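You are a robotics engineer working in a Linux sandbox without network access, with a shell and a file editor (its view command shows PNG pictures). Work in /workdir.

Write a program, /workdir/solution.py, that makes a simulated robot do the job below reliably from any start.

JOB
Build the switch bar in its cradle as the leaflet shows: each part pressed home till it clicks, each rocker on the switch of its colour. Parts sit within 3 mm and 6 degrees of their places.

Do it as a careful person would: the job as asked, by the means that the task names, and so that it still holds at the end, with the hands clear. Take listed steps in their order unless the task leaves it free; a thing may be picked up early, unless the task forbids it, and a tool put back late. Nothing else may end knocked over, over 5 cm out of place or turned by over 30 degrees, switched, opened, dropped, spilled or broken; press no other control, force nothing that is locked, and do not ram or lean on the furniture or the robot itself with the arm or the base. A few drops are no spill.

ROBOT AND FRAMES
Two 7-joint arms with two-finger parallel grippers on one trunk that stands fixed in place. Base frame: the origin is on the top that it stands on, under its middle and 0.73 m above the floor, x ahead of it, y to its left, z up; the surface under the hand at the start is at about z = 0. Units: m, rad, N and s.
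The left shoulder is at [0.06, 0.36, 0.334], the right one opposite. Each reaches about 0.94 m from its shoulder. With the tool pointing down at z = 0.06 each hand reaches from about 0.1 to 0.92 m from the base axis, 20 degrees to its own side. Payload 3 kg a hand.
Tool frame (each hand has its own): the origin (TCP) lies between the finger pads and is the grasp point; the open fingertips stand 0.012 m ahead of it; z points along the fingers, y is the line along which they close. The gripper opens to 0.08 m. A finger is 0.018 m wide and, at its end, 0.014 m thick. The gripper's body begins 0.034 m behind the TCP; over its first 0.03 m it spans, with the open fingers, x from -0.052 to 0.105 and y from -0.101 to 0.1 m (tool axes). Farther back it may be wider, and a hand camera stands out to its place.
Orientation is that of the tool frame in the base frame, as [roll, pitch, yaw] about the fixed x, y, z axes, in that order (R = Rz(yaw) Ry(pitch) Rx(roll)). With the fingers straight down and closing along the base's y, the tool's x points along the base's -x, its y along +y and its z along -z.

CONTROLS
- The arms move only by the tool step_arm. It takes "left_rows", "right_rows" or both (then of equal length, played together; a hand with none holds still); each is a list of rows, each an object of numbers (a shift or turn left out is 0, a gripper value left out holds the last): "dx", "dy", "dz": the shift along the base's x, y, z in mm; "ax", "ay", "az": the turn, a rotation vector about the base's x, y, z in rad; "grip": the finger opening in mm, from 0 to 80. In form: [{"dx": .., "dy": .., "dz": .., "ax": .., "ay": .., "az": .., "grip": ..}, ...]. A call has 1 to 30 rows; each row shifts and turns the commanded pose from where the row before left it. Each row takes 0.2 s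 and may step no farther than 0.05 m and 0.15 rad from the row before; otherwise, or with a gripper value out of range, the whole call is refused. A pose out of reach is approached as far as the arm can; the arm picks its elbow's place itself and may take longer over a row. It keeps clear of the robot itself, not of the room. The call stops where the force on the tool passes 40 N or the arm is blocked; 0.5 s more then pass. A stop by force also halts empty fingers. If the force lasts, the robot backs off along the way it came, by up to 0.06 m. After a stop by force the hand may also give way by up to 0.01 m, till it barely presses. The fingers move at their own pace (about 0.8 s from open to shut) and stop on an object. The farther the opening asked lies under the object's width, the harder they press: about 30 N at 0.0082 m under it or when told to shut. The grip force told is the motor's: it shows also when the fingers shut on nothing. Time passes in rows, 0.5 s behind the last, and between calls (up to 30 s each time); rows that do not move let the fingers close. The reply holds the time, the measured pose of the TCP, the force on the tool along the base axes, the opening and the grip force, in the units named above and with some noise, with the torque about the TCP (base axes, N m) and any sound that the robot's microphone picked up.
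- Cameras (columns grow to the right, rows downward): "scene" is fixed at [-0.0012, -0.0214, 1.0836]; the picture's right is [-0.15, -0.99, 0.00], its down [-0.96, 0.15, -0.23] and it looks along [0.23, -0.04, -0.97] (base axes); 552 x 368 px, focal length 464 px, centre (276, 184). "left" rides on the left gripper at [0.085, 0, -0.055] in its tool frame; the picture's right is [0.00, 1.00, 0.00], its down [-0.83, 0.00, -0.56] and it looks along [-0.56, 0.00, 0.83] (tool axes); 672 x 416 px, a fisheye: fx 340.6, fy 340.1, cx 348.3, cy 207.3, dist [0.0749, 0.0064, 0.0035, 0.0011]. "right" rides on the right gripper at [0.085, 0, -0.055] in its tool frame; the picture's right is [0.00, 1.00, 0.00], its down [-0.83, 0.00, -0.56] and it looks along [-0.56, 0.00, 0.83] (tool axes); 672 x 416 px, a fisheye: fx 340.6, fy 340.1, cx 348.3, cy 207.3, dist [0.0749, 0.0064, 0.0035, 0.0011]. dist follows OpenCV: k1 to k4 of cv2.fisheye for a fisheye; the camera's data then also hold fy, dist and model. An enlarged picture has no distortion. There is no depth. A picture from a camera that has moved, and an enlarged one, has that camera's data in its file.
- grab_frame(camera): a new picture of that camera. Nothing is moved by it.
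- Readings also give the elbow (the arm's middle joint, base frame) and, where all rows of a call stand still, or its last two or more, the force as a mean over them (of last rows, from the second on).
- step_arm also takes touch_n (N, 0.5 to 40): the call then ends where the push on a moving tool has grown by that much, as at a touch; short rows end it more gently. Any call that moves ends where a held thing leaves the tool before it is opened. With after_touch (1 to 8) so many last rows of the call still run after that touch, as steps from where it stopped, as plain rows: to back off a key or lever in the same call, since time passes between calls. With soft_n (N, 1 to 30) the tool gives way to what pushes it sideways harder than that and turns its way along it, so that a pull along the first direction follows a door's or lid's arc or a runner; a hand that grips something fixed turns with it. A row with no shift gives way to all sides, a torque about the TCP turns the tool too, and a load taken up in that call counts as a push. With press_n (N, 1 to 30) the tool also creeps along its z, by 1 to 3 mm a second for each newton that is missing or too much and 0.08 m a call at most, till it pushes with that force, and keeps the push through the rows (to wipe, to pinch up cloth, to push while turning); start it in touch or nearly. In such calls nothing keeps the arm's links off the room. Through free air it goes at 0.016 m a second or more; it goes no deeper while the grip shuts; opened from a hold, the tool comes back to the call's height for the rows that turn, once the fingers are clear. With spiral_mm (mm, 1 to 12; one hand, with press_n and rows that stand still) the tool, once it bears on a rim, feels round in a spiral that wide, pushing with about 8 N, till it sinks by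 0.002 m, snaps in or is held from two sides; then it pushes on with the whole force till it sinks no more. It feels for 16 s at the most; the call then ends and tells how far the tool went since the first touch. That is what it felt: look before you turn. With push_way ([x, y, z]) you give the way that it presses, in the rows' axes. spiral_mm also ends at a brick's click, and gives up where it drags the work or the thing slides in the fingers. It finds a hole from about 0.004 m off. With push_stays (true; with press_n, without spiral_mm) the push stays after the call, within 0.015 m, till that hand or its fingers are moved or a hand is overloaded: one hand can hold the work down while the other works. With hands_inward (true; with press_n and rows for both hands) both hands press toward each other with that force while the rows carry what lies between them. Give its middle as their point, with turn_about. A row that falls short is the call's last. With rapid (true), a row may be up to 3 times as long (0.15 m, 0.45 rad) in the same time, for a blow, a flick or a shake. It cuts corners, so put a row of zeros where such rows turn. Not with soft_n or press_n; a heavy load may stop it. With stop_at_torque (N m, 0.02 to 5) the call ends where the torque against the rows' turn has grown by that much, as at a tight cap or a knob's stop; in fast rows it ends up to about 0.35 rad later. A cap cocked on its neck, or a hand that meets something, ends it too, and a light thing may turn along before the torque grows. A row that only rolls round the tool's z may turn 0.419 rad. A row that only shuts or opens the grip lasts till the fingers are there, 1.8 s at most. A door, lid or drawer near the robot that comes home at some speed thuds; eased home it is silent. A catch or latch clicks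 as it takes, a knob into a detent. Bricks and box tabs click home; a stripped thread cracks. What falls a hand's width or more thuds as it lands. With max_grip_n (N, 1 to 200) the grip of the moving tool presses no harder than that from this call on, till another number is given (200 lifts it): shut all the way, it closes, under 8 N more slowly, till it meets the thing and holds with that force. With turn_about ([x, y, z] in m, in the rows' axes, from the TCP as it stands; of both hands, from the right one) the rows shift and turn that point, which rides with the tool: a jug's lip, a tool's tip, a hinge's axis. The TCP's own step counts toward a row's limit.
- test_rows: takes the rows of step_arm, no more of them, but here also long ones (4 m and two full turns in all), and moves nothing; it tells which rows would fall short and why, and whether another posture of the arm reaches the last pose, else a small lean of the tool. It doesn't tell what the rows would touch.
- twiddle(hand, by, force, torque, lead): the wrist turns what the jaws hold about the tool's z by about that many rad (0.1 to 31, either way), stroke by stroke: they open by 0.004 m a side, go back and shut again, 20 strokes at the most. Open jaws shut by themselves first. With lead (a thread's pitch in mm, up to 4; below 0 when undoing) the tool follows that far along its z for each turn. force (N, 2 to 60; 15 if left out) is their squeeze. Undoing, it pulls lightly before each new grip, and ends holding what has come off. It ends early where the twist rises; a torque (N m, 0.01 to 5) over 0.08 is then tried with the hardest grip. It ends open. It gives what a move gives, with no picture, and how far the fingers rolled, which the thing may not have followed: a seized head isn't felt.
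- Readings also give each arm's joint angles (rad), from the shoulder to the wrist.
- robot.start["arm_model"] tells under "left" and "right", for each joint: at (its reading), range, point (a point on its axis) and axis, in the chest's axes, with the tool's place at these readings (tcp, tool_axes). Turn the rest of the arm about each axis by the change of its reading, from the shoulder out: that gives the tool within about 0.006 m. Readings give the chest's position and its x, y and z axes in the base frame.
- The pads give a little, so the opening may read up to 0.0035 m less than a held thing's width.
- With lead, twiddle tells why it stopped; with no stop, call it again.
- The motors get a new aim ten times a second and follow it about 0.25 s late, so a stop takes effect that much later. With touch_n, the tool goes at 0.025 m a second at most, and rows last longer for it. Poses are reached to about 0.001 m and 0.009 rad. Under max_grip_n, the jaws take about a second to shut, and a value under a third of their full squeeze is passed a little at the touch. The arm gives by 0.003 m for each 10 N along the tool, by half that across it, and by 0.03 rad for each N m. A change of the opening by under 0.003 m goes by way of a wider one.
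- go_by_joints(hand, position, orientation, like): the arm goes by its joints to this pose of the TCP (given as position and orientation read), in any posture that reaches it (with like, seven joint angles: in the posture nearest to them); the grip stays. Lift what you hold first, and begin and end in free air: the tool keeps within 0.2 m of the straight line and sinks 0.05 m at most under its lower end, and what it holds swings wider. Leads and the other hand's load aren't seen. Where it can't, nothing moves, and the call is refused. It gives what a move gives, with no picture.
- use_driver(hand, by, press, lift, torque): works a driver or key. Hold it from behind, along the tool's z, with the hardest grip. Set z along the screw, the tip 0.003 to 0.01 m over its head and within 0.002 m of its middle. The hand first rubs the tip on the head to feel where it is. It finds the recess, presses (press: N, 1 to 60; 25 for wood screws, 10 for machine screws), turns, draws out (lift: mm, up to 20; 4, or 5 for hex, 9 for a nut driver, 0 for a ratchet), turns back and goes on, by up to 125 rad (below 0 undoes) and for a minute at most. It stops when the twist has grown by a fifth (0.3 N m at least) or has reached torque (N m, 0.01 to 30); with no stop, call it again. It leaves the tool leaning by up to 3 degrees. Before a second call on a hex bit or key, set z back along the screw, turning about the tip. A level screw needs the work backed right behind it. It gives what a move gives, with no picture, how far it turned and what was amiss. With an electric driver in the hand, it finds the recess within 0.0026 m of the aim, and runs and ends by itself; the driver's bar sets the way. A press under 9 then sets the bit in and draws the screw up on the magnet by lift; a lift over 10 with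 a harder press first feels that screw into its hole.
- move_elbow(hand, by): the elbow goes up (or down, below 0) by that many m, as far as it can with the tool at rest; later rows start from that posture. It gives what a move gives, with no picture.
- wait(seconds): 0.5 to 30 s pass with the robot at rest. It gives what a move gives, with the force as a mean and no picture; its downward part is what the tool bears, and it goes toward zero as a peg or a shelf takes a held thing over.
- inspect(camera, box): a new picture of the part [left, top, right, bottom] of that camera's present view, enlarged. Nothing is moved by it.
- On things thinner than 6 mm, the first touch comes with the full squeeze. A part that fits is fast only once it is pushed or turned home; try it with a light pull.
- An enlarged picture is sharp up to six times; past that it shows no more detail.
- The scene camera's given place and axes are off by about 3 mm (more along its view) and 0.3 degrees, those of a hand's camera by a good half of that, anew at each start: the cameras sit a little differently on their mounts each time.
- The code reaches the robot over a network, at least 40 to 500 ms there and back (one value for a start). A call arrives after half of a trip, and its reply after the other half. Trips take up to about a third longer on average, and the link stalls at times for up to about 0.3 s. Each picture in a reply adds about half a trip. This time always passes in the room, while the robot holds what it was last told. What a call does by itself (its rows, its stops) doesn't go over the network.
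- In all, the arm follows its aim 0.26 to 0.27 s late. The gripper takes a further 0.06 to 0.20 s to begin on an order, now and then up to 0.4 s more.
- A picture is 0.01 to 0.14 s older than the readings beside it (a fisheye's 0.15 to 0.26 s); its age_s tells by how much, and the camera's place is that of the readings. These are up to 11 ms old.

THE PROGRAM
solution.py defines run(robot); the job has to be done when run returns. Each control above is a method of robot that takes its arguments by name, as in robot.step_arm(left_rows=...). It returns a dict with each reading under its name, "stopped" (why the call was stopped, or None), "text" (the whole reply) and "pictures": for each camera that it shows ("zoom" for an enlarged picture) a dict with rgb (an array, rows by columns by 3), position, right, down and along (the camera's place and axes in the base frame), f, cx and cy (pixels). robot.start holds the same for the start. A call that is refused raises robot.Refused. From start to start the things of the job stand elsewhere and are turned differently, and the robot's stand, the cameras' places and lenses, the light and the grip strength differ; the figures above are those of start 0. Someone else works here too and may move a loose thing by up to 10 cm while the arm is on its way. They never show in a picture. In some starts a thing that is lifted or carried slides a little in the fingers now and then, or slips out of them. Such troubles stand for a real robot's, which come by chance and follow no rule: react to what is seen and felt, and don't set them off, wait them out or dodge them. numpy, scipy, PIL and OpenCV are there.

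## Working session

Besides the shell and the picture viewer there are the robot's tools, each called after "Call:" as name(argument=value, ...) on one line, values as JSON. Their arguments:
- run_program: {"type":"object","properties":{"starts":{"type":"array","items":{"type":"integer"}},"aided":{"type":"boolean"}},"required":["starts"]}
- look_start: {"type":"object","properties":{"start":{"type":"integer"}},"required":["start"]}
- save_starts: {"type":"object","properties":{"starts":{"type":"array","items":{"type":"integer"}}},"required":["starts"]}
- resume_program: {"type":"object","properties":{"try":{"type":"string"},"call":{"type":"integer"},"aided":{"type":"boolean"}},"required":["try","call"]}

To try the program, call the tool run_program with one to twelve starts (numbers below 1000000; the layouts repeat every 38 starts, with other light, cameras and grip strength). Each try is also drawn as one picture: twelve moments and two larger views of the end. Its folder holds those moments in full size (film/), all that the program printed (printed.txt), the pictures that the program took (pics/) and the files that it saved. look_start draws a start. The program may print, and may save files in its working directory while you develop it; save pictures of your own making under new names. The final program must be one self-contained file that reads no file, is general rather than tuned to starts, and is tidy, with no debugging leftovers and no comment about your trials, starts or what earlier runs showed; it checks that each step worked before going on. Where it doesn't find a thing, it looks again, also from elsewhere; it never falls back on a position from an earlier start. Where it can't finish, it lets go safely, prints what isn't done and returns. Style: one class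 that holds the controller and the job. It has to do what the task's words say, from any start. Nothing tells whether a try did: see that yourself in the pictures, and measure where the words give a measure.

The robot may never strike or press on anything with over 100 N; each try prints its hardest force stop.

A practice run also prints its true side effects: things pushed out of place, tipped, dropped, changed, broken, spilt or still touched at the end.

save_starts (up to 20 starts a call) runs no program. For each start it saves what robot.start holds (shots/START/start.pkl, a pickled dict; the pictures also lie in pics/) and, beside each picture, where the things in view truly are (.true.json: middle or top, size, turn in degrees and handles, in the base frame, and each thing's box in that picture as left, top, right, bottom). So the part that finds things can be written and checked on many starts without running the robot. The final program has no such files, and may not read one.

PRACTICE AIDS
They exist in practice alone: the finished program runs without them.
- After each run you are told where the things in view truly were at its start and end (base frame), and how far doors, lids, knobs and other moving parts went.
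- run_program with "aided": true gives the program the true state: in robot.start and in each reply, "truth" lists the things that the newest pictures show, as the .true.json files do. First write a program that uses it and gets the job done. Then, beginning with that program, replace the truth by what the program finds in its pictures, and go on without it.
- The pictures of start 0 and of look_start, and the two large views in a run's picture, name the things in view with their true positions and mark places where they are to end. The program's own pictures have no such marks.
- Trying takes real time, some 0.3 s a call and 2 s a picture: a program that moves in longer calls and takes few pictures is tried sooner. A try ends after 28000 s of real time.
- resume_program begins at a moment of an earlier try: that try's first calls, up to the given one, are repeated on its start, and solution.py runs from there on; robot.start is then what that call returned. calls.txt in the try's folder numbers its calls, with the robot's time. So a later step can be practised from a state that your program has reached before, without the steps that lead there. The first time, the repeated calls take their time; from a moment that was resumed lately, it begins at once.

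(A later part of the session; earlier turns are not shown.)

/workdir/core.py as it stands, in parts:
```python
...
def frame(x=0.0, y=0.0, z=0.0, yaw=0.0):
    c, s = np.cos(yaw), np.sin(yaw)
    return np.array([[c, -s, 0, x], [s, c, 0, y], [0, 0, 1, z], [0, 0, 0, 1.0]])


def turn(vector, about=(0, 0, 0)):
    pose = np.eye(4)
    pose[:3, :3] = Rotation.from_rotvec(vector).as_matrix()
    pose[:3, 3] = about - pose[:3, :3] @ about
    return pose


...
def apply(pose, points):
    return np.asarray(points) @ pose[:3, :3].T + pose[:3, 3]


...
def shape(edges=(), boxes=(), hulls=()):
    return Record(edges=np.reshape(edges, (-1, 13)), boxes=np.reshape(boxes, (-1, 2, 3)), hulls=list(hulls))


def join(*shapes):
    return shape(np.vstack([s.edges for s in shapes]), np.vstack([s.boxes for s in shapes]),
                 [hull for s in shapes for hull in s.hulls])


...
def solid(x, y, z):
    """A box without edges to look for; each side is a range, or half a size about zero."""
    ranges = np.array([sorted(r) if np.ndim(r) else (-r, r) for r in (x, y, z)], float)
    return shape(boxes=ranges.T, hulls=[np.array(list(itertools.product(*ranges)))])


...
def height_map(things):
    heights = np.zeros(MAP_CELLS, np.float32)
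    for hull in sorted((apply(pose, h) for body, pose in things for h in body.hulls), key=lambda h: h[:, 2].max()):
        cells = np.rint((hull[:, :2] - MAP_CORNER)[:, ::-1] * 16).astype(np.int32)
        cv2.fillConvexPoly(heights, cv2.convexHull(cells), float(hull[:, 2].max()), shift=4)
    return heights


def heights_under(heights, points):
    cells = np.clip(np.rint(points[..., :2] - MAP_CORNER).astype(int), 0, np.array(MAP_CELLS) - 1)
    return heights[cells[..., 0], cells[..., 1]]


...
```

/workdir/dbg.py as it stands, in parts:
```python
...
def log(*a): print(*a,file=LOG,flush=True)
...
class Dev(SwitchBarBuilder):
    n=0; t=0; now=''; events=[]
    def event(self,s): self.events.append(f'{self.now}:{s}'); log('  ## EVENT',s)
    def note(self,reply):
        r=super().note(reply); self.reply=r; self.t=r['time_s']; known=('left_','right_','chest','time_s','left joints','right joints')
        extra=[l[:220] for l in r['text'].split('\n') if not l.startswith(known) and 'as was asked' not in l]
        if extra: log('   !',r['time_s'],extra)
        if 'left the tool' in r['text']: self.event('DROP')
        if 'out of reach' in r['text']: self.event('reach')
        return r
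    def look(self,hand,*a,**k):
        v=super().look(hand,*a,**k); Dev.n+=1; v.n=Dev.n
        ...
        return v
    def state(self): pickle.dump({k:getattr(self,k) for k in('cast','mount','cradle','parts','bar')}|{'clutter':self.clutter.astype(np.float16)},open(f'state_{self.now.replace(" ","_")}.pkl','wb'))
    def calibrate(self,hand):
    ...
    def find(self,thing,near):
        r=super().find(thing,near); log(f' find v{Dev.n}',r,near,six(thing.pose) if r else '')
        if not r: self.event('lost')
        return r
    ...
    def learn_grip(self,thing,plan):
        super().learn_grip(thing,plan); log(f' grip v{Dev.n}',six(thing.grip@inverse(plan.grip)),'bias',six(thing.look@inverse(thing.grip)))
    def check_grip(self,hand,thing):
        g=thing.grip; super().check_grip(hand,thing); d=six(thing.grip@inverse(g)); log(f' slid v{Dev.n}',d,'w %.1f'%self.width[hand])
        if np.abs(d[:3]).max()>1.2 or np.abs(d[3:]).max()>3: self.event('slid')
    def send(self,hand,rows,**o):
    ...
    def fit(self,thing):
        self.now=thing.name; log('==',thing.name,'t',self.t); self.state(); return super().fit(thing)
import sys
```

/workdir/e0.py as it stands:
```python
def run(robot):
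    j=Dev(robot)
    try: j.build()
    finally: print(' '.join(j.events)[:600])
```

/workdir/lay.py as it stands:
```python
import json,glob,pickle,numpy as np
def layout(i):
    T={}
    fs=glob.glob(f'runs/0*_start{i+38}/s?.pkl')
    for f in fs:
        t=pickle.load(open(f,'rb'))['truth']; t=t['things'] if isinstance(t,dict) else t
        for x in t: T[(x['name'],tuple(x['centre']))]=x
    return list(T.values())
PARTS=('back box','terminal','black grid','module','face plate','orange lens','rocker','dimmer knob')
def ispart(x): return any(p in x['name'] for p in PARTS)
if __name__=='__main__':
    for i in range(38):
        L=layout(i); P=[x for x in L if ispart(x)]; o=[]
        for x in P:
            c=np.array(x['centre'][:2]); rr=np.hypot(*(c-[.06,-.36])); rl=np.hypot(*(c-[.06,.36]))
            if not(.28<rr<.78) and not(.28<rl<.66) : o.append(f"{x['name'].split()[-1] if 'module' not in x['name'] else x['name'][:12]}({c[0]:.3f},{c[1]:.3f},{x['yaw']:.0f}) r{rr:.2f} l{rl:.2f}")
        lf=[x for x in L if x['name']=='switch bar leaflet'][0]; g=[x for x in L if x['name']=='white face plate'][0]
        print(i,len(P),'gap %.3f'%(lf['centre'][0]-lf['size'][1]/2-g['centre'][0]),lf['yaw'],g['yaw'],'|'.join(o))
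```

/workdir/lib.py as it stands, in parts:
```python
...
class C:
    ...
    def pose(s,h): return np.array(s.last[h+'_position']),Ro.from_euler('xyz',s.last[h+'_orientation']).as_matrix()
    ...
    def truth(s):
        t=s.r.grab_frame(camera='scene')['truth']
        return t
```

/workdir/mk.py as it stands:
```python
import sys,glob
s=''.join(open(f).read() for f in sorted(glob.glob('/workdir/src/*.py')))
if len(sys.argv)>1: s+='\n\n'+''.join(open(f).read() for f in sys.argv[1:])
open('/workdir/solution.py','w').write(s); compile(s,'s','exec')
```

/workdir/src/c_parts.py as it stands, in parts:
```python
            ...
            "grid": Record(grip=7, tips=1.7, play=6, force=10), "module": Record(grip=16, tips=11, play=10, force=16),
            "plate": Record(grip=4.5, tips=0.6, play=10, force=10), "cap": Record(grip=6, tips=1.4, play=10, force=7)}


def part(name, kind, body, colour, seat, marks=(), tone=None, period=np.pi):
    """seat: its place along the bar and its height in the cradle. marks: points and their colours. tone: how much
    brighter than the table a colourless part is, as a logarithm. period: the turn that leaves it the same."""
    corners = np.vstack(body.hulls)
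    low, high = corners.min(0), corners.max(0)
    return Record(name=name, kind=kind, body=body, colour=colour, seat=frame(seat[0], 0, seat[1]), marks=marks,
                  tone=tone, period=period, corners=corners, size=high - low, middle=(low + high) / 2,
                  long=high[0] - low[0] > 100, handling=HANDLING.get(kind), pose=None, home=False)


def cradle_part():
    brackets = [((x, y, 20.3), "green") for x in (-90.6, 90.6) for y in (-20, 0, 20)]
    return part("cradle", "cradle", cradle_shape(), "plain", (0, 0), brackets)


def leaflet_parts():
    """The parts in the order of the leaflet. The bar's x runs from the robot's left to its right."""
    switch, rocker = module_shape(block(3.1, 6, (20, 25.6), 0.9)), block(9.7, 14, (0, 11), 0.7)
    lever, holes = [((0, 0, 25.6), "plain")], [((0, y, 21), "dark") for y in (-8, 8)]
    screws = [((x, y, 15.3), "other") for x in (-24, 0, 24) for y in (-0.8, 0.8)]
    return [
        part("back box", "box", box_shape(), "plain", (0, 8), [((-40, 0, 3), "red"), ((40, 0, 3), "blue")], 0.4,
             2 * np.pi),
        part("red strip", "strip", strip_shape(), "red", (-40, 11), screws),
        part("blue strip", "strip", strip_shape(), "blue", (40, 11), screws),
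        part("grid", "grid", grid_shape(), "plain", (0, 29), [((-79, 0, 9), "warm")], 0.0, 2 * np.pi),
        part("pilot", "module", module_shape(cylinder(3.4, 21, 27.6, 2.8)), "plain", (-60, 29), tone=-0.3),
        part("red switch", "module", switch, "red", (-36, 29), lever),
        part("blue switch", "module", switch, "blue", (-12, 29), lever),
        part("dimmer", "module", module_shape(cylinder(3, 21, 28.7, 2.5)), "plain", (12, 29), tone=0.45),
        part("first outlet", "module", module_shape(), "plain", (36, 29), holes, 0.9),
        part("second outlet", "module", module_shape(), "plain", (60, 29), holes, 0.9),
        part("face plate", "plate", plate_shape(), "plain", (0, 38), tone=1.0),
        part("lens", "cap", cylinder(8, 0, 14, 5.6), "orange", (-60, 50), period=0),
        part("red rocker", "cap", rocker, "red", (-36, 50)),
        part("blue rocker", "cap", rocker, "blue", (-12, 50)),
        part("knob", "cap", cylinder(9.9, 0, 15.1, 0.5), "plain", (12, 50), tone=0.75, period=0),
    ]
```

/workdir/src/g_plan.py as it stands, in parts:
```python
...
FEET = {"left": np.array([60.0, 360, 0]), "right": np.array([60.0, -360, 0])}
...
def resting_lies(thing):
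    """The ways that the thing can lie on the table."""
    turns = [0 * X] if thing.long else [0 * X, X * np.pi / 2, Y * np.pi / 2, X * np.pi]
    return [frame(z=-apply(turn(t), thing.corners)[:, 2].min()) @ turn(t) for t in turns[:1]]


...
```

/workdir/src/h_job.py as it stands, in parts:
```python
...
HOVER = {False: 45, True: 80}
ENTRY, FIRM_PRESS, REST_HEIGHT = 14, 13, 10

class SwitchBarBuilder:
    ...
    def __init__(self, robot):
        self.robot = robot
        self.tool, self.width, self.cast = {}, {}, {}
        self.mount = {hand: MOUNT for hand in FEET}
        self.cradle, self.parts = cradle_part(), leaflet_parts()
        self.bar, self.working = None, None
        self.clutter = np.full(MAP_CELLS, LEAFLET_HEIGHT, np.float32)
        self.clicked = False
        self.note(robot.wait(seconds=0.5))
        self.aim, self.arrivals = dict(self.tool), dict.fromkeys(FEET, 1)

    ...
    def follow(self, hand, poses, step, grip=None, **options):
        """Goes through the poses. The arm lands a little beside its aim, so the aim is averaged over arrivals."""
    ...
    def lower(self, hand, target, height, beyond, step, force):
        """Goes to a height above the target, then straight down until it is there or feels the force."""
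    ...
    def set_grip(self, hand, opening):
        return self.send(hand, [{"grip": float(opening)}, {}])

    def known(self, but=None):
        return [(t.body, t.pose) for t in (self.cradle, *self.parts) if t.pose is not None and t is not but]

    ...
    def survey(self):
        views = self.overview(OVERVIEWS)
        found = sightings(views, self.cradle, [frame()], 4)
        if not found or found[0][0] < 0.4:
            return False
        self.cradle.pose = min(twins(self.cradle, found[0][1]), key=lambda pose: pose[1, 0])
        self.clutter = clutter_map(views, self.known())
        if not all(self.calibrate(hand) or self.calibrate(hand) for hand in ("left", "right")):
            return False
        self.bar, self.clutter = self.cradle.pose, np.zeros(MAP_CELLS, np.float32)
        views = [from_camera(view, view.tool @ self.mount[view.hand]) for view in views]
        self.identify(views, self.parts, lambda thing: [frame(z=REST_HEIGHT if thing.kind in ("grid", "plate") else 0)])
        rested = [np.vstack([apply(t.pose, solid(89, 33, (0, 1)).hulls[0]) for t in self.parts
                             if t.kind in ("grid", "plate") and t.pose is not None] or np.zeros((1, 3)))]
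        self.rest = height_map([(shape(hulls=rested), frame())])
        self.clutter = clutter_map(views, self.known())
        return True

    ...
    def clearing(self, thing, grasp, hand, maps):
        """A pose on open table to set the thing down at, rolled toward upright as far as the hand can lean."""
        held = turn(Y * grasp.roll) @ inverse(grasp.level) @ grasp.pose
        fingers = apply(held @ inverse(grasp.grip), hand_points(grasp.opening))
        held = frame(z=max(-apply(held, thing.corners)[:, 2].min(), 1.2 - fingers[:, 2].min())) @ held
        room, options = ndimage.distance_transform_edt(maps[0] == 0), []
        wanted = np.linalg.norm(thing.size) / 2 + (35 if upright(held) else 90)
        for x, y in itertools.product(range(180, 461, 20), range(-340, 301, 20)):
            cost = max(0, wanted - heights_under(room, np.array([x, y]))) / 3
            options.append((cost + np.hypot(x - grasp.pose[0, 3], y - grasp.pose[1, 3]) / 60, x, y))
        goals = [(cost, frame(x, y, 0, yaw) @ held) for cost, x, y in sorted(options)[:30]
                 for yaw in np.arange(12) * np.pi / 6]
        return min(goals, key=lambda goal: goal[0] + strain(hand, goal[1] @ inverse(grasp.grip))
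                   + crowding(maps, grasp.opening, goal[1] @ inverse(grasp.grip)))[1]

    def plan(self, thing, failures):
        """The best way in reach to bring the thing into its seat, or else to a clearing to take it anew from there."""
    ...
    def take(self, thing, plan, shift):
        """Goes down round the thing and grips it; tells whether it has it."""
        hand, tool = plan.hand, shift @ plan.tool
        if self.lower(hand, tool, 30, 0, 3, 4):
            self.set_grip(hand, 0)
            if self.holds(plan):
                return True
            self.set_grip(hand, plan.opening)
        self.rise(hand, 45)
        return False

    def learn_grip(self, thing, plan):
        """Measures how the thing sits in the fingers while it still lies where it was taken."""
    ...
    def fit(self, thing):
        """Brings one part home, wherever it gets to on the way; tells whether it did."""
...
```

View /workdir/v/a.png

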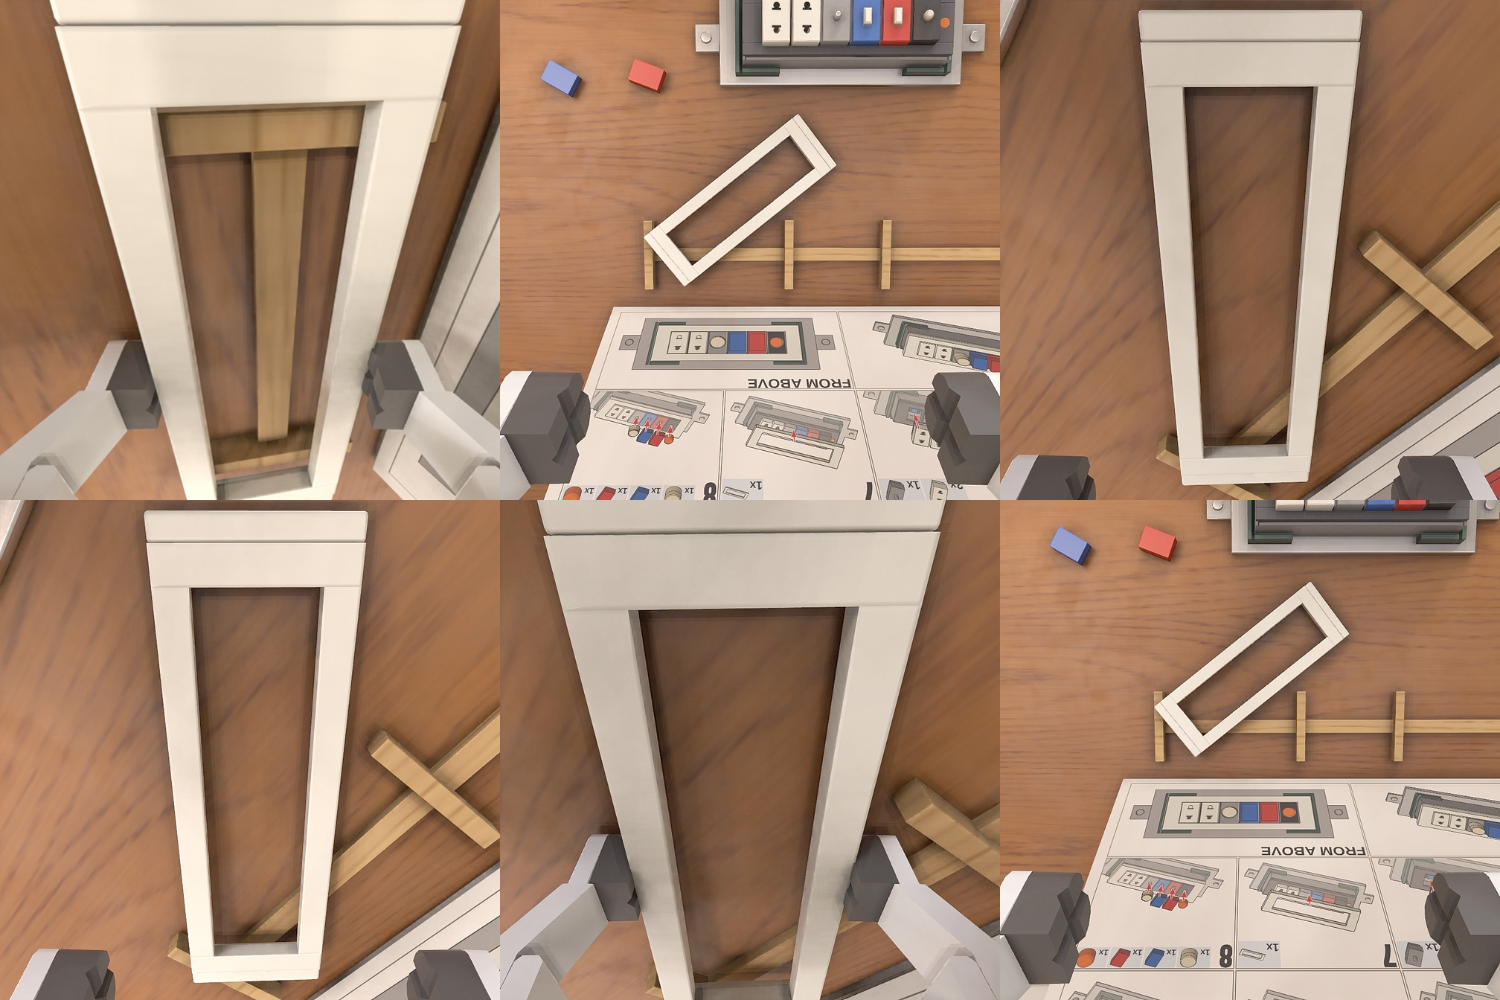

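```bash
cd /workdir && cat plotlay.py | head -40; cat t4.py; cat t5.py; cat e1.py; python - <<'E'
from lay import *
L=layout(4)
for x in L: print(x['name'],x['centre'],x['size'],x['yaw'])
E
```

```text
import json,cv2,numpy as np,pickle
im=np.full((900,1400,3),255,np.uint8)
def P(x,y): return (int(700-y*1200),int(800-x*1200))
col={'box':(90,90,90),'strip':(0,160,0),'module':(255,0,0),'rocker':(0,0,255),'lens':(0,140,255),'knob':(200,0,200),'grid':(0,0,0),'plate':(180,180,0)}
for s in range(38):
    T={}
    for c in ('scene','left','right'):
        for a in json.load(open(f'shots/{s}/pics/000_{c}.true.json'))['things']:
            T[a['name'],tuple(a['centre'])]=a
    for a in T.values():
        k=[c for n,c in col.items() if a['name'].endswith(n)]
        k=k[0] if k else (200,200,200)
        y=np.radians(a['yaw']);R=np.array([[np.cos(y),-np.sin(y)],[np.sin(y),np.cos(y)]])
        pts=[P(*(a['centre'][:2]+R@(np.array(a['size'][:2])/2*u))) for u in ([1,1],[1,-1],[-1,-1],[-1,1])]
        cv2.polylines(im,[np.array(pts)],True,k,1)
    b=[a for a in T.values() if 'back box' in a['name']][0]; g=[a for a in T.values() if 'grid' in a['name']][0]
    l=[a for a in T.values() if 'switch bar leaf' in a['name']]
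    print(s,b['centre'],b['yaw'],g['centre'],g['yaw'],l[0]['centre'] if l else None, len([a for a in T.values() if any(a['name'].endswith(n) for n in col)]))
for y in (.36,-.36): cv2.circle(im,P(.06,y),int(.08*1200),(0,0,0),2)
cv2.circle(im,P(0,0),20,(0,0,0),2)
for x in np.arange(0,.7,.1): cv2.putText(im,f'{x:.1f}',P(x,.56),0,.5,(0,0,0))
for y in np.arange(-.5,.6,.1): cv2.putText(im,f'{y:.1f}',P(-.06,y),0,.5,(0,0,0))
cv2.imwrite('v/lay.png',im)
# leaflet "from above" panel rectified from any camera
from dev import *
from t2 import views
def scene(s):
    V=views(s); A=pickle.load(open(f'v/sight{s}.pkl','rb')); P=leaflet_parts(); c=cradle_part(); c.pose=A['cradle'][0][1]
    if np.sin(heading(c.pose))>0: c.pose=c.pose@frame(yaw=np.pi)
    M=sorted([(sc,i,p) for i,t in enumerate(P) for sc,p in A[t.name.replace('second','first')]],key=lambda m:-m[0])
    for sc,i,p in M:
        if P[i].pose is None and not any(o.pose is not None and np.linalg.norm(o.pose[:2,3]-p[:2,3])<15 for o in P): P[i].pose=p
    return V,c,P
if __name__=='__main__':
    ims=[]
    for s in map(int,sys.argv[1:]):
        V,c,P=scene(s); K=[(t.body,t.pose) for t in P+[c]]; H=clutter_map(V,K); G=height_map(K)
        im=cv2.applyColorMap(np.clip(H**.5*15,0,255).astype(np.uint8),cv2.COLORMAP_VIRIDIS)[:,:,::-1].copy(); im[G>0]=(255,255,255)
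        im=cv2.resize(im[::-1,::-1][:,100:1350],None,fx=.3,fy=.3,interpolation=cv2.INTER_AREA); cv2.putText(im,str(s),(5,15),0,.5,(255,0,0)); ims.append(im)
    save(ims,5)
from t4 import *
import time
for s in map(int,sys.argv[1:]):
    V,c,P=scene(s); H=clutter_map(V,[(t.body,t.pose) for t in P+[c]]); o=[]; t0=time.time()
    for t in P:
        G=np.maximum(H,height_map([(u.body,u.pose) for u in P+[c] if u is not t])); maps=[grown(G,r) for r in (1,3,8)]
        best=[]
        for g in grasps(t,t.pose):
            cr=crowding(maps,g.opening,g.tool)
            for h in FEET:
                st=strain(h,g.tool)
                if g.fitting:
                    for seat in twins(t,c.pose@t.seat):
                        T=seat@inverse(g.grip); body=hand_points(10); body=body[body[:,2]<-33]
                        best.append((g.cost+cr+st+strain(h,T)+6*max(0,overlap(maps[1],body,T)),'D',h[0],round(cr),round(st),round(g.pitch/DEG),g.opening))
                best.append((g.cost+cr+st+15,'R',h[0],round(cr),round(st),round(g.pitch/DEG),g.opening))
        b=min(best)
        if b[0]>6: o.append(f'{t.name} {b[0]:.0f} {b[1]}{b[2]} c{b[3]} s{b[4]} p{b[5]} o{b[6]}')
        t.pose=c.pose@t.seat
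    print(s,' | '.join(o),flush=True)
def run(robot):
    j=Dev(robot); j.clutter*=0; h='left'; P=frame(295,-60,80,-np.pi/2)@DOWN; j.call_on(h)
    j.travel(h,frame(z=40)@P); j.follow(h,[P],5)
    q0=np.array(j.reply[h+'_joint angles'])
    def e(): return np.r_[(j.tool[h]-P)[:3,3],rotation_between(P,j.tool[h])*1000]
    def fmt(): v=e(); return '%5.1f %5.1f %5.1f |%5.1f%5.1f%5.1f'%tuple(v)+' q '+str(((np.array(j.reply[h+'_joint angles'])-q0)*1000).round().astype(int))
    log('arrive',fmt(),j.reply['text'][:300])
    for d in (.4,)*8+(-.4,)*4: j.send(h,[{'dx':d},{}]); log(' dx',d,fmt())
    for d in (.002,)*6+(-.002,)*3: j.send(h,[{'az':d},{}]); log(' az',d,fmt())
    for d in (.002,)*5: j.send(h,[{'ax':d},{}]); log(' ax',d,fmt())
    for k in range(5):
        j.send(h,[{'dz':10},{},{'dz':-10},{},{}]); log(' hop',fmt())
    for k in range(3):
        j.send(h,[{'dz':10,'dx':.3},{},{'dz':-10},{},{}]); log(' hop+.3',fmt())
    for k in range(3):
        j.send(h,[{'dz':3,'dx':-.3},{},{'dz':-3},{},{}]); log(' smallhop-.3',fmt())
grey back box [0.394, -0.08, 0.013] [0.174, 0.056, 0.026] 95.0
red terminal strip [0.125, -0.215, 0.008] [0.064, 0.009, 0.015] -65.0
blue terminal strip [0.417, -0.237, 0.008] [0.064, 0.009, 0.015] -46.0
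black grid [0.49, 0.1, 0.015] [0.174, 0.05, 0.009] -90.0
black pilot module [0.206, 0.113, 0.014] [0.022, 0.036, 0.027] -35.0
red switch module [0.261, 0.206, 0.013] [0.022, 0.036, 0.026] 96.0
blue switch module [0.119, 0.155, 0.013] [0.022, 0.036, 0.026] 28.0
grey dimmer module [0.317, 0.235, 0.014] [0.022, 0.036, 0.028] -4.0
white outlet module [0.391, 0.226, 0.011] [0.022, 0.036, 0.021] -7.0
white outlet module [0.21, -0.176, 0.011] [0.022, 0.036, 0.021] -51.0
white face plate [0.49, -0.12, 0.015] [0.178, 0.058, 0.009] -90.0
orange lens [0.185, 0.032, 0.007] [0.016, 0.016, 0.014] -42.0
red rocker [0.329, -0.183, 0.006] [0.019, 0.028, 0.011] -20.0
blue rocker [0.331, -0.261, 0.006] [0.019, 0.028, 0.011] -30.0
brass lamp shell [0.255, 0.295, 0.013] [0.029, 0.035, 0.025] -90.0
brass lamp shell [0.33, 0.295, 0.013] [0.029, 0.035, 0.025] -90.0
switch bar leaflet [0.636, -0.01, 0.133] [0.42, 0.193, 0.265] -90.0
frame rest [0.49, -0.01, 0.005] [0.358, 0.064, 0.01] -90.0
red fuse [0.42, 0.425, 0.014] [0.038, 0.01, 0.01] -90.0
cream dimmer knob [0.194, -0.257, 0.008] [0.02, 0.02, 0.015] -25.0
blue fuse [0.42, 0.475, 0.014] [0.038, 0.01, 0.01] -90.0
black skirt ring [0.405, 0.365, 0.014] [0.044, 0.044, 0.027] -90.0
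brass lamp shell [0.405, 0.295, 0.013] [0.029, 0.035, 0.025] -90.0
```

View /workdir/runs/025_start4/film.png

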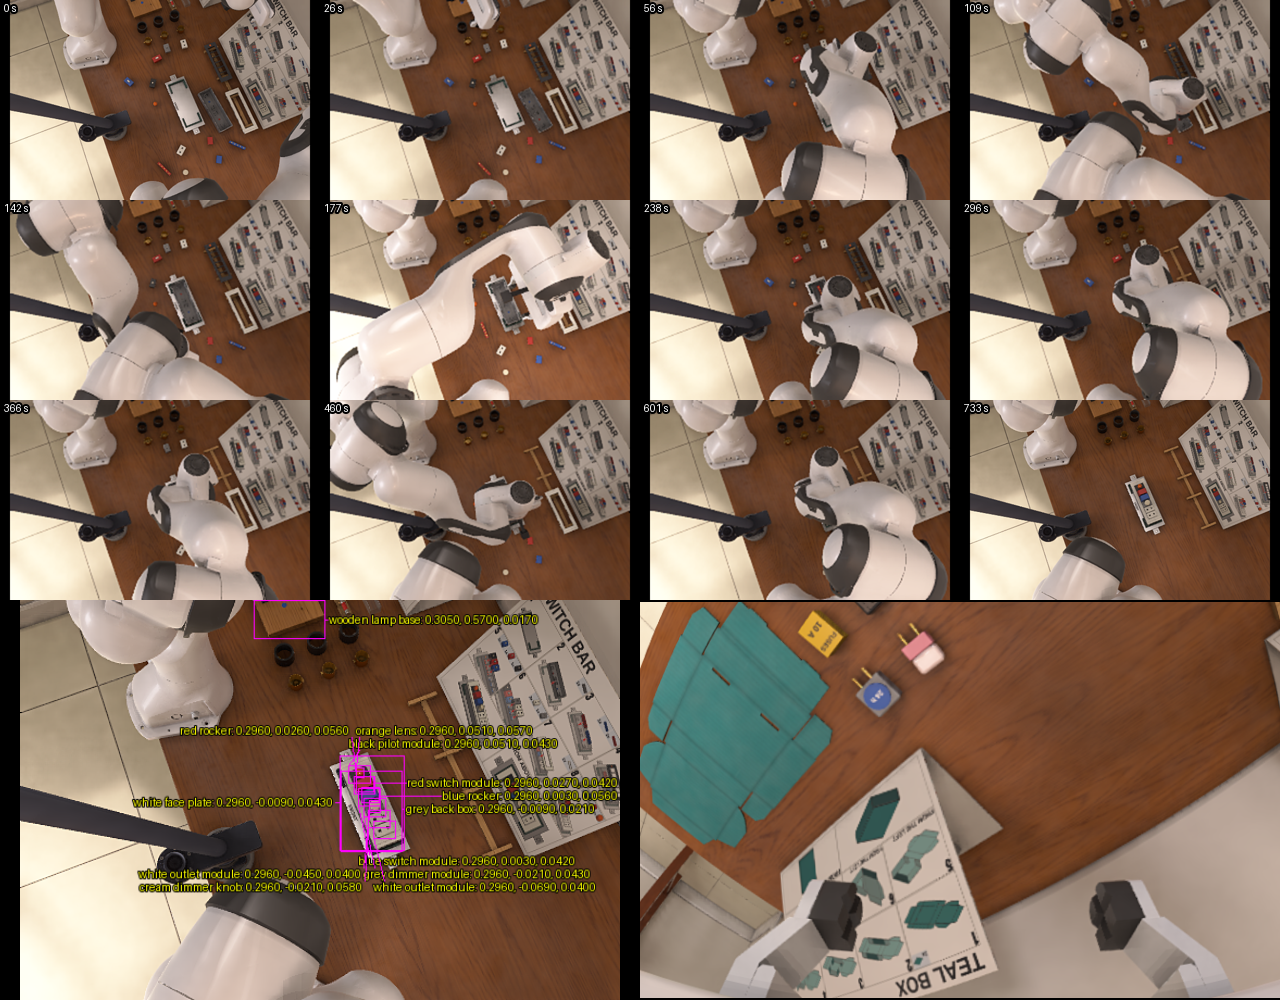

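```bash
cd /workdir && for r in runs/024_start0 runs/025_start2 runs/025_start3; do cut -c1-160 $r/log.txt | sed -n '/== face plate/,/== lens/p'; done; grep -h -B3 -A1 "EVENT slid" runs/025_start3/log.txt | cut -c1-160;  cut -c1-160 runs/025_start4/log.txt | sed -n '/== knob/,$p' | head; cut -c1-160 runs/025_start4/log.txt | sed -n '/== red strip/,/== blue/p'; python lay.py | cut -d' ' -f1-6 | tr '\n' ';'
```

```text
== face plate t 756.8
 plan t=756.8 left seats=True cost 4 pitch 0 roll 0 w58 open 80 at [ 489.2 -136.3   10. ] tests 2 cpu 0
 hover v58 True [0.5 0.6 0.  0.  0.  0.1]
 take True w 57.5 [-0.4 -0.6  0.6 -0.   0.1  0.2]
 grip v59 [ 0.7  0.1 -0.7  0.  -0.2  0.4] bias [ 0.1  0.  -0.2 -0.1  0.1  0.1]
 slid v60 [-0.   0.   0.1  0.  -0.  -0.1] w 57.5
    {'touch_n': 5} 4 True [ 0.3 -0.6 15.   0.  -0.   0.2] F [0.1, -0.4, -0.7] 
   ! 790.0 ['heard: snap']
    {'touch_n': 10} 25 False [ 0.4 -0.4  0.1  0.  -0.   0.2] F [-0.3, -0.3, 0.8] click
    {'press_n': 13} 4 True [ 0.5 -0.4  0.   0.  -0.   0.2] F [-4.1, 2.9, 12.1] click
 home True
 bar v61 [0.85, 0.9, 0.01] 0.77
== lens t 798.7
== face plate t 449.5
 plan t=449.5 right seats=True cost 1 pitch 0 roll 0 w58 open 70 at [ 480.6 -107.    10. ] tests 2 cpu 0
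 hover v55 True [ 0.3 -1.6  0.   0.   0.   0. ]
 take True w 57.6 [-0.3  0.3  0.4  0.1 -0.1  0. ]
 grip v56 [ 0.1  0.1 -0.5 -0.1  0.1 -0. ] bias [ 0.1 -0.  -0.3  0.3  0.2 -0. ]
 slid v57 [ 0.1 -0.1 -0.1 -0.2 -0.2  0. ] w 57.6
    {'touch_n': 5} 6 True [ 1.1  0.  15.8  0.2 -0.2  0. ] F [0.5, 0.0, 0.8] 
   ! 473.3 ['heard: snap']
    {'touch_n': 10} 20 False [-0.2  0.   0.6  0.2 -0.2  0. ] F [-0.2, -0.3, 0.0] click
    {'press_n': 13} 4 True [-0.  -0.   0.5  0.3 -0.2  0. ] F [-3.8, -2.1, 12.7] click
 home True
 bar v58 [-0.52, 0.53, -0.16] 0.79
== lens t 481.1
== face plate t 451.8
 plan t=451.8 left seats=True cost 3 pitch 0 roll 0 w58 open 70 at [ 481.6 -204.6   10. ] tests 2 cpu 0
 hover v58 True [ 1.6 -1.   0.   0.   0.   0.1]
 take True w 57.6 [-0.3  0.2  0.6  0.3  0.3 -0. ]
 grip v59 [-0.   0.2 -0.5 -0.3 -0.3  0. ] bias [ 0.  -0.1 -0.  -0.3  0.1  0. ]
 slid v60 [ 0.1  0.   0.  -0.   0.  -0. ] w 57.6
    {'touch_n': 5} 4 True [-0.7 -0.1 16.   0.1 -0.1  0.3] F [-1.1, -0.2, -0.3] 
   ! 479.9 ['heard: snap']
    {'touch_n': 10} 20 False [ 0.5 -0.6  0.1 -0.  -0.1  0.2] F [-1.1, -3.8, 0.0] click
    {'press_n': 13} 4 True [ 0.6 -0.6 -0.  -0.  -0.2  0.2] F [-3.6, -0.8, 10.8] click
 home True
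 bar v61 [-0.3, 0.99, 0.22] 0.75
== lens t 486.5
 take True w 35.3 [-0.3  0.3  1.   0.1  0.2  0. ]
 grip v36 [ 0.1 -0.1 -1.  -0.1 -0.2  0. ] bias [ 0.3 -0.  -0.2 -0.2  0.1  0. ]
 slid v37 [-0.1  0.   2.9  0.2  0.2 -0. ] w 35.3
  ## EVENT slid
    {'touch_n': 5} 6 True [-0.7  0.3 15.6 -0.2  0.2  0.3] F [0.5, 0.2, -0.1] 
--
 take True w 35.6 [ 0.6  0.9  0.5 -0.  -0.1 -0.1]
 grip v48 [-0.4 -0.1 -0.5  0.   0.1  0. ] bias [-0.2 -0.  -0.3  0.   1.9  0. ]
 slid v49 [-0.3 -0.   2.2 -0.   1.1 -0. ] w 35.0
  ## EVENT slid
    {'touch_n': 5} 6 True [-0.5 -0.2 15.  -0.1 -0.1  0. ] F [0.1, -0.1, -0.4] 
--
 take True w 27.5 [-0.6  0.6  0.6  0.2  0.2 -0.2]
 grip v71 [ 0.8  0.2 -0.6 -0.2 -0.2  0. ] bias [ 0.5  0.  -0.5 -0.  -0.6 -0. ]
 slid v72 [ 0.   0.   2.3  0.1  0.8 -0. ] w 27.5
  ## EVENT slid
    {'touch_n': 5} 3 True [-1.1  0.1 15.5 -0.1 -0.  -0.2] F [-0.3, -0.5, 0.3] 
== knob t 668.6
 plan t=675.0 left seats=True cost 2 pitch -8 roll 0 w20 open 32 at [ 192.3 -256.9    0. ] tests 28 cpu 3
 hover v86 True [ 2.2 -1.5  0.   0.   0.   0. ]
 take False w 31.9 [ -7.1  -1.7 -42.8  -0.    0.2   0. ]
  ## EVENT miss
 plan t=693.4 left seats=True cost 0 pitch -8 roll 0 w20 open 32 at [ 194.9 -256.4    0. ] tests 14 cpu 2
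 hover v87 True [0.4 0.2 0.  0.  0.  0. ]
 take True w 18.9 [-0.4  1.3  0.4  0.2 -0.   0.1]
 grip v88 [ 0.2  0.3 -0.4 -0.2  0.   0. ] bias [-0.7  0.   0.6  0.   0.6 -0. ]
 slid v89 [-0.1  0.   0.1  0.  -0.2 -0. ] w 18.9
== red strip t 133.2
 plan t=133.2 left seats=False cost 15 pitch -8 roll 0 w64 open 76 at [ 124.4 -215.4    0. ] tests 14 cpu 1
  ## EVENT reloc
 hover v19 True [-0.1 -0.2  0.   0.   0.   0.5]
 take True w 63.3 [-0.2 -0.2 -0.5 -0.2 -0.  -0. ]
 grip v20 [ 0.6  0.3  0.5  0.2  0.  -0.1] bias [-0.6  0.1  0.7  0.  -4.2 -0. ]
 find v21 True [178.5 -79.6  67.6] [178.2 -80.3   0.    0.    0.   89.4]
 plan t=176.9 right seats=True cost 0 pitch 8 roll 0 w9 open 21 at [178.2 -80.3   0. ] tests 2 cpu 0
 hover v22 True [10.5 10.8  0.   0.   0.  -0.3]
 plan t=182.6 right seats=True cost 0 pitch 8 roll 0 w9 open 21 at [167.4 -69.6   0. ] tests 2 cpu 0
 hover v23 False [0. 0. 0. 0. 0. 0.]
  ## EVENT gone
 find v24 True [167.4 -69.6   0. ] [155.6 -17.7   0.    0.    0.   88.8]
 plan t=189.4 right seats=True cost 0 pitch 0 roll 0 w9 open 21 at [155.6 -17.7   0. ] tests 2 cpu 0
 hover v25 True [ 0.1 -1.5 -0.   0.   0.  -0.1]
 take True w 8.2 [-0.5 -0.  -1.7 -0.1  0.2 -0.1]
 grip v26 [ 0.3 -0.4  1.7  0.1 -0.2  0.4] bias [ 0.8 -0.1 -0.6 -0.3  0.8  0.1]
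 slid v27 [-0.4  0.   0.3 -0.1 -0.2 -0.1] w 8.2
    {'touch_n': 5} 5 True [-0.3  0.5 15.2  0.3 -0.1  0.4] F [-0.2, -0.6, -0.5] 
   ! 211.7 ['heard: snap']
    {'touch_n': 10} 20 False [ 0.3 -0.6 -0.1  0.2 -0.1  0.2] F [0.5, 0.1, 1.0] click
    {'press_n': 13} 4 True [ 0.5 -0.7 -0.2  0.1 -0.1  0.3] F [-1.3, -2.9, 12.4] click
 home True
 bar v28 [0.25, 0.51, 0.23] 0.85
== blue strip t 218.0
0 15 gap 0.051 -90.0 -90.0;1 15 gap 0.058 -91.0 -90.0;2 15 gap 0.069 -90.0 -90.0;3 15 gap 0.061 -89.0 -92.0;4 15 gap 0.049 -90.0 -90.0;5 15 gap 0.051 -91.0 -90.0;6 15 gap 0.061 -90.0 -89.0;7 15 gap 0.056 -89.0 -90.0;8 15 gap 0.059 -91.0 -92.0;9 15 gap 0.057 -89.0 -90.0;10 15 gap 0.055 -89.0 -89.0;11 15 gap 0.056 -91.0 -90.0;12 15 gap 0.051 -90.0 -90.0;13 15 gap 0.055 -91.0 -90.0;14 15 gap 0.048 -90.0 -90.0;15 15 gap 0.051 -90.0 -89.0;16 15 gap 0.052 -90.0 -90.0;17 15 gap 0.070 -89.0 -92.0;18 15 gap 0.065 -89.0 -90.0;19 15 gap 0.059 -90.0 -92.0;20 15 gap 0.054 -90.0 -89.0;21 15 gap 0.057 -91.0 -89.0;22 15 gap 0.052 -89.0 -90.0;23 15 gap 0.049 -90.0 -90.0;24 15 gap 0.056 -90.0 -90.0;25 15 gap 0.058 -90.0 -90.0;26 15 gap 0.051 -90.0 -89.0;27 15 gap 0.059 -90.0 -90.0;28 15 gap 0.065 -91.0 -91.0;29 15 gap 0.054 -90.0 -89.0;30 15 gap 0.053 -90.0 -91.0;31 15 gap 0.057 -91.0 -90.0;32 15 gap 0.049 -90.0 -90.0;33 15 gap 0.067 -90.0 -92.0;34 15 gap 0.049 -90.0 -90.0;35 15 gap 0.058 -90.0 -90.0;36 15 gap 0.057 -91.0 -90.0;37 15 gap 0.058 -89.0 -92.0;
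```

```bash
cd /workdir && python - <<'E'
import re
def sub(f,a,b):
    s=open(f).read(); assert s.count(a)==1,(f,a,s.count(a)); open(f,'w').write(s.replace(a,b))
sub('src/c_parts.py','''def leaflet_parts():''','''def rest_part():
    bars = [solid((x - 4, x + 4), 32, (0, REST_HEIGHT)) for x in (-175, -45, 45, 175)]
    return part("rest", "rest", join(solid(179, 6, (0, 5)), *bars), "wood", (0, 0))


def leaflet_parts():''')
sub('src/c_parts.py','''def part(name''','''REST_HEIGHT = 10


def part(name''')
sub('src/c_parts.py','''force=7)}


REST_HEIGHT''','''force=7)}
REST_HEIGHT''')
sub('src/h_job.py','ENTRY, FIRM_PRESS, REST_HEIGHT = 14, 13, 10','ENTRY, FIRM_PRESS = 14, 13')
sub('src/h_job.py','self.cradle, self.parts = cradle_part(), leaflet_parts()','self.cradle, self.rest, self.parts = cradle_part(), rest_part(), leaflet_parts()')
sub('src/h_job.py','''        return [(t.body, t.pose) for t in (self.cradle, *self.parts) if t.pose is not None and t is not but]''','''        things = self.cradle, self.rest, *self.parts
        return [(thing.body, thing.pose) for thing in things if thing.pose is not None and thing is not but]''')
sub('src/h_job.py','''        rested = [np.vstack([apply(t.pose, solid(89, 33, (0, 1)).hulls[0]) for t in self.parts
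                             if t.kind in ("grid", "plate") and t.pose is not None] or np.zeros((1, 3)))]
        self.rest = height_map([(shape(hulls=rested), frame())])
''','''        rested = [thing.pose[:2, 3] for thing in self.parts if thing.kind in ("grid", "plate") and thing.pose is not None]
        if len(rested) == 2:
            self.rest.pose = frame(*np.mean(rested, 0), 0, np.arctan2(*(rested[1] - rested[0])[::-1]))
''')
sub('src/h_job.py','''            cost = max(0, wanted - heights_under(room, np.array([x, y]))) / 3
''','''            cost = max(0, wanted - heights_under(room, np.array([x, y]))) / 3
            cost += sum(max(0, least - np.hypot(x - body[0], y - body[1])) / 4
                        for body, least in ((FEET["left"], 300), (FEET["right"], 300), (0 * X, 210)))
''')
sub('src/h_job.py','''        if self.lower(hand, tool, 30, 0, 3, 4):
            self.set_grip(hand, 0)
''','''        down = self.lower(hand, tool, 30, 0, 3, 4)
        if not down and (self.tool[hand] - tool)[2, 3] < 2:
            down = self.follow(hand, [frame(z=1.5) @ self.aim[hand]], 3)
        if down:
            self.set_grip(hand, 0)
''')
sub('src/g_plan.py','''    return [frame(z=-apply(turn(t), thing.corners)[:, 2].min()) @ turn(t) for t in turns[:1]]''','''    return [frame(z=-apply(turn(t), thing.corners)[:, 2].min()) @ turn(t) for t in turns[:1]] + (
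        [frame(z=REST_HEIGHT)] if thing.kind in ("grid", "plate") else [])''')
sub('dbg.py','''        if 'left the tool' in r['text']: self.event('DROP')''','''        if 'left the tool' in r['text']:
            p=self.tool[self.working][:3,3]; g=self.taken; goal=self.bar@self.thing.seat
            self.event(f'DROP(t{self.t-g[0]:.0f} d{np.linalg.norm((p-g[1])[:2]):.0f} left{np.linalg.norm((p-goal[:3,3])[:2]):.0f} z{p[2]:.0f})')
        if self.t>self.limit: raise SystemExit('time')''')
sub('dbg.py',"n=0; t=0; now=''","limit=1300; n=0; t=0; now=''")
sub('dbg.py',"super().learn_grip(thing,plan); log(","super().learn_grip(thing,plan); self.taken=self.t,self.tool[plan.hand][:3,3]; log(")
sub('dbg.py',"self.now=thing.name; log('==',thing.name,'t',self.t); self.state(); return super().fit(thing)","self.thing=thing; self.now=thing.name; log('==',thing.name,'t',self.t); self.state(); r=super().fit(thing)\n        if not r: self.event('FAIL')\n        return r or thing.kind not in ('box','grid')")
sub('dbg.py',"        if not r: self.event('lost')","        self.truth(thing)\n        if not r: self.event('lost')")
sub('dbg.py',"    def state(self):","""    def truth(self,thing):
        r=self.robot.grab_frame(camera='scene'); t=r.get('truth') or []; t=t['things'] if isinstance(t,dict) else t
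        for x in t:
            if all(w in x['name'] for w in thing.name.split() if w not in('first','second')): log('   truth',{k:v for k,v in x.items() if k!='box'})
    def state(self):""")
sub('dbg.py',"self.event('slid')","self.event('slid%.0f'%d[2])")
E
python mk.py dbg.py e0.py
```

```text
(no output)
```

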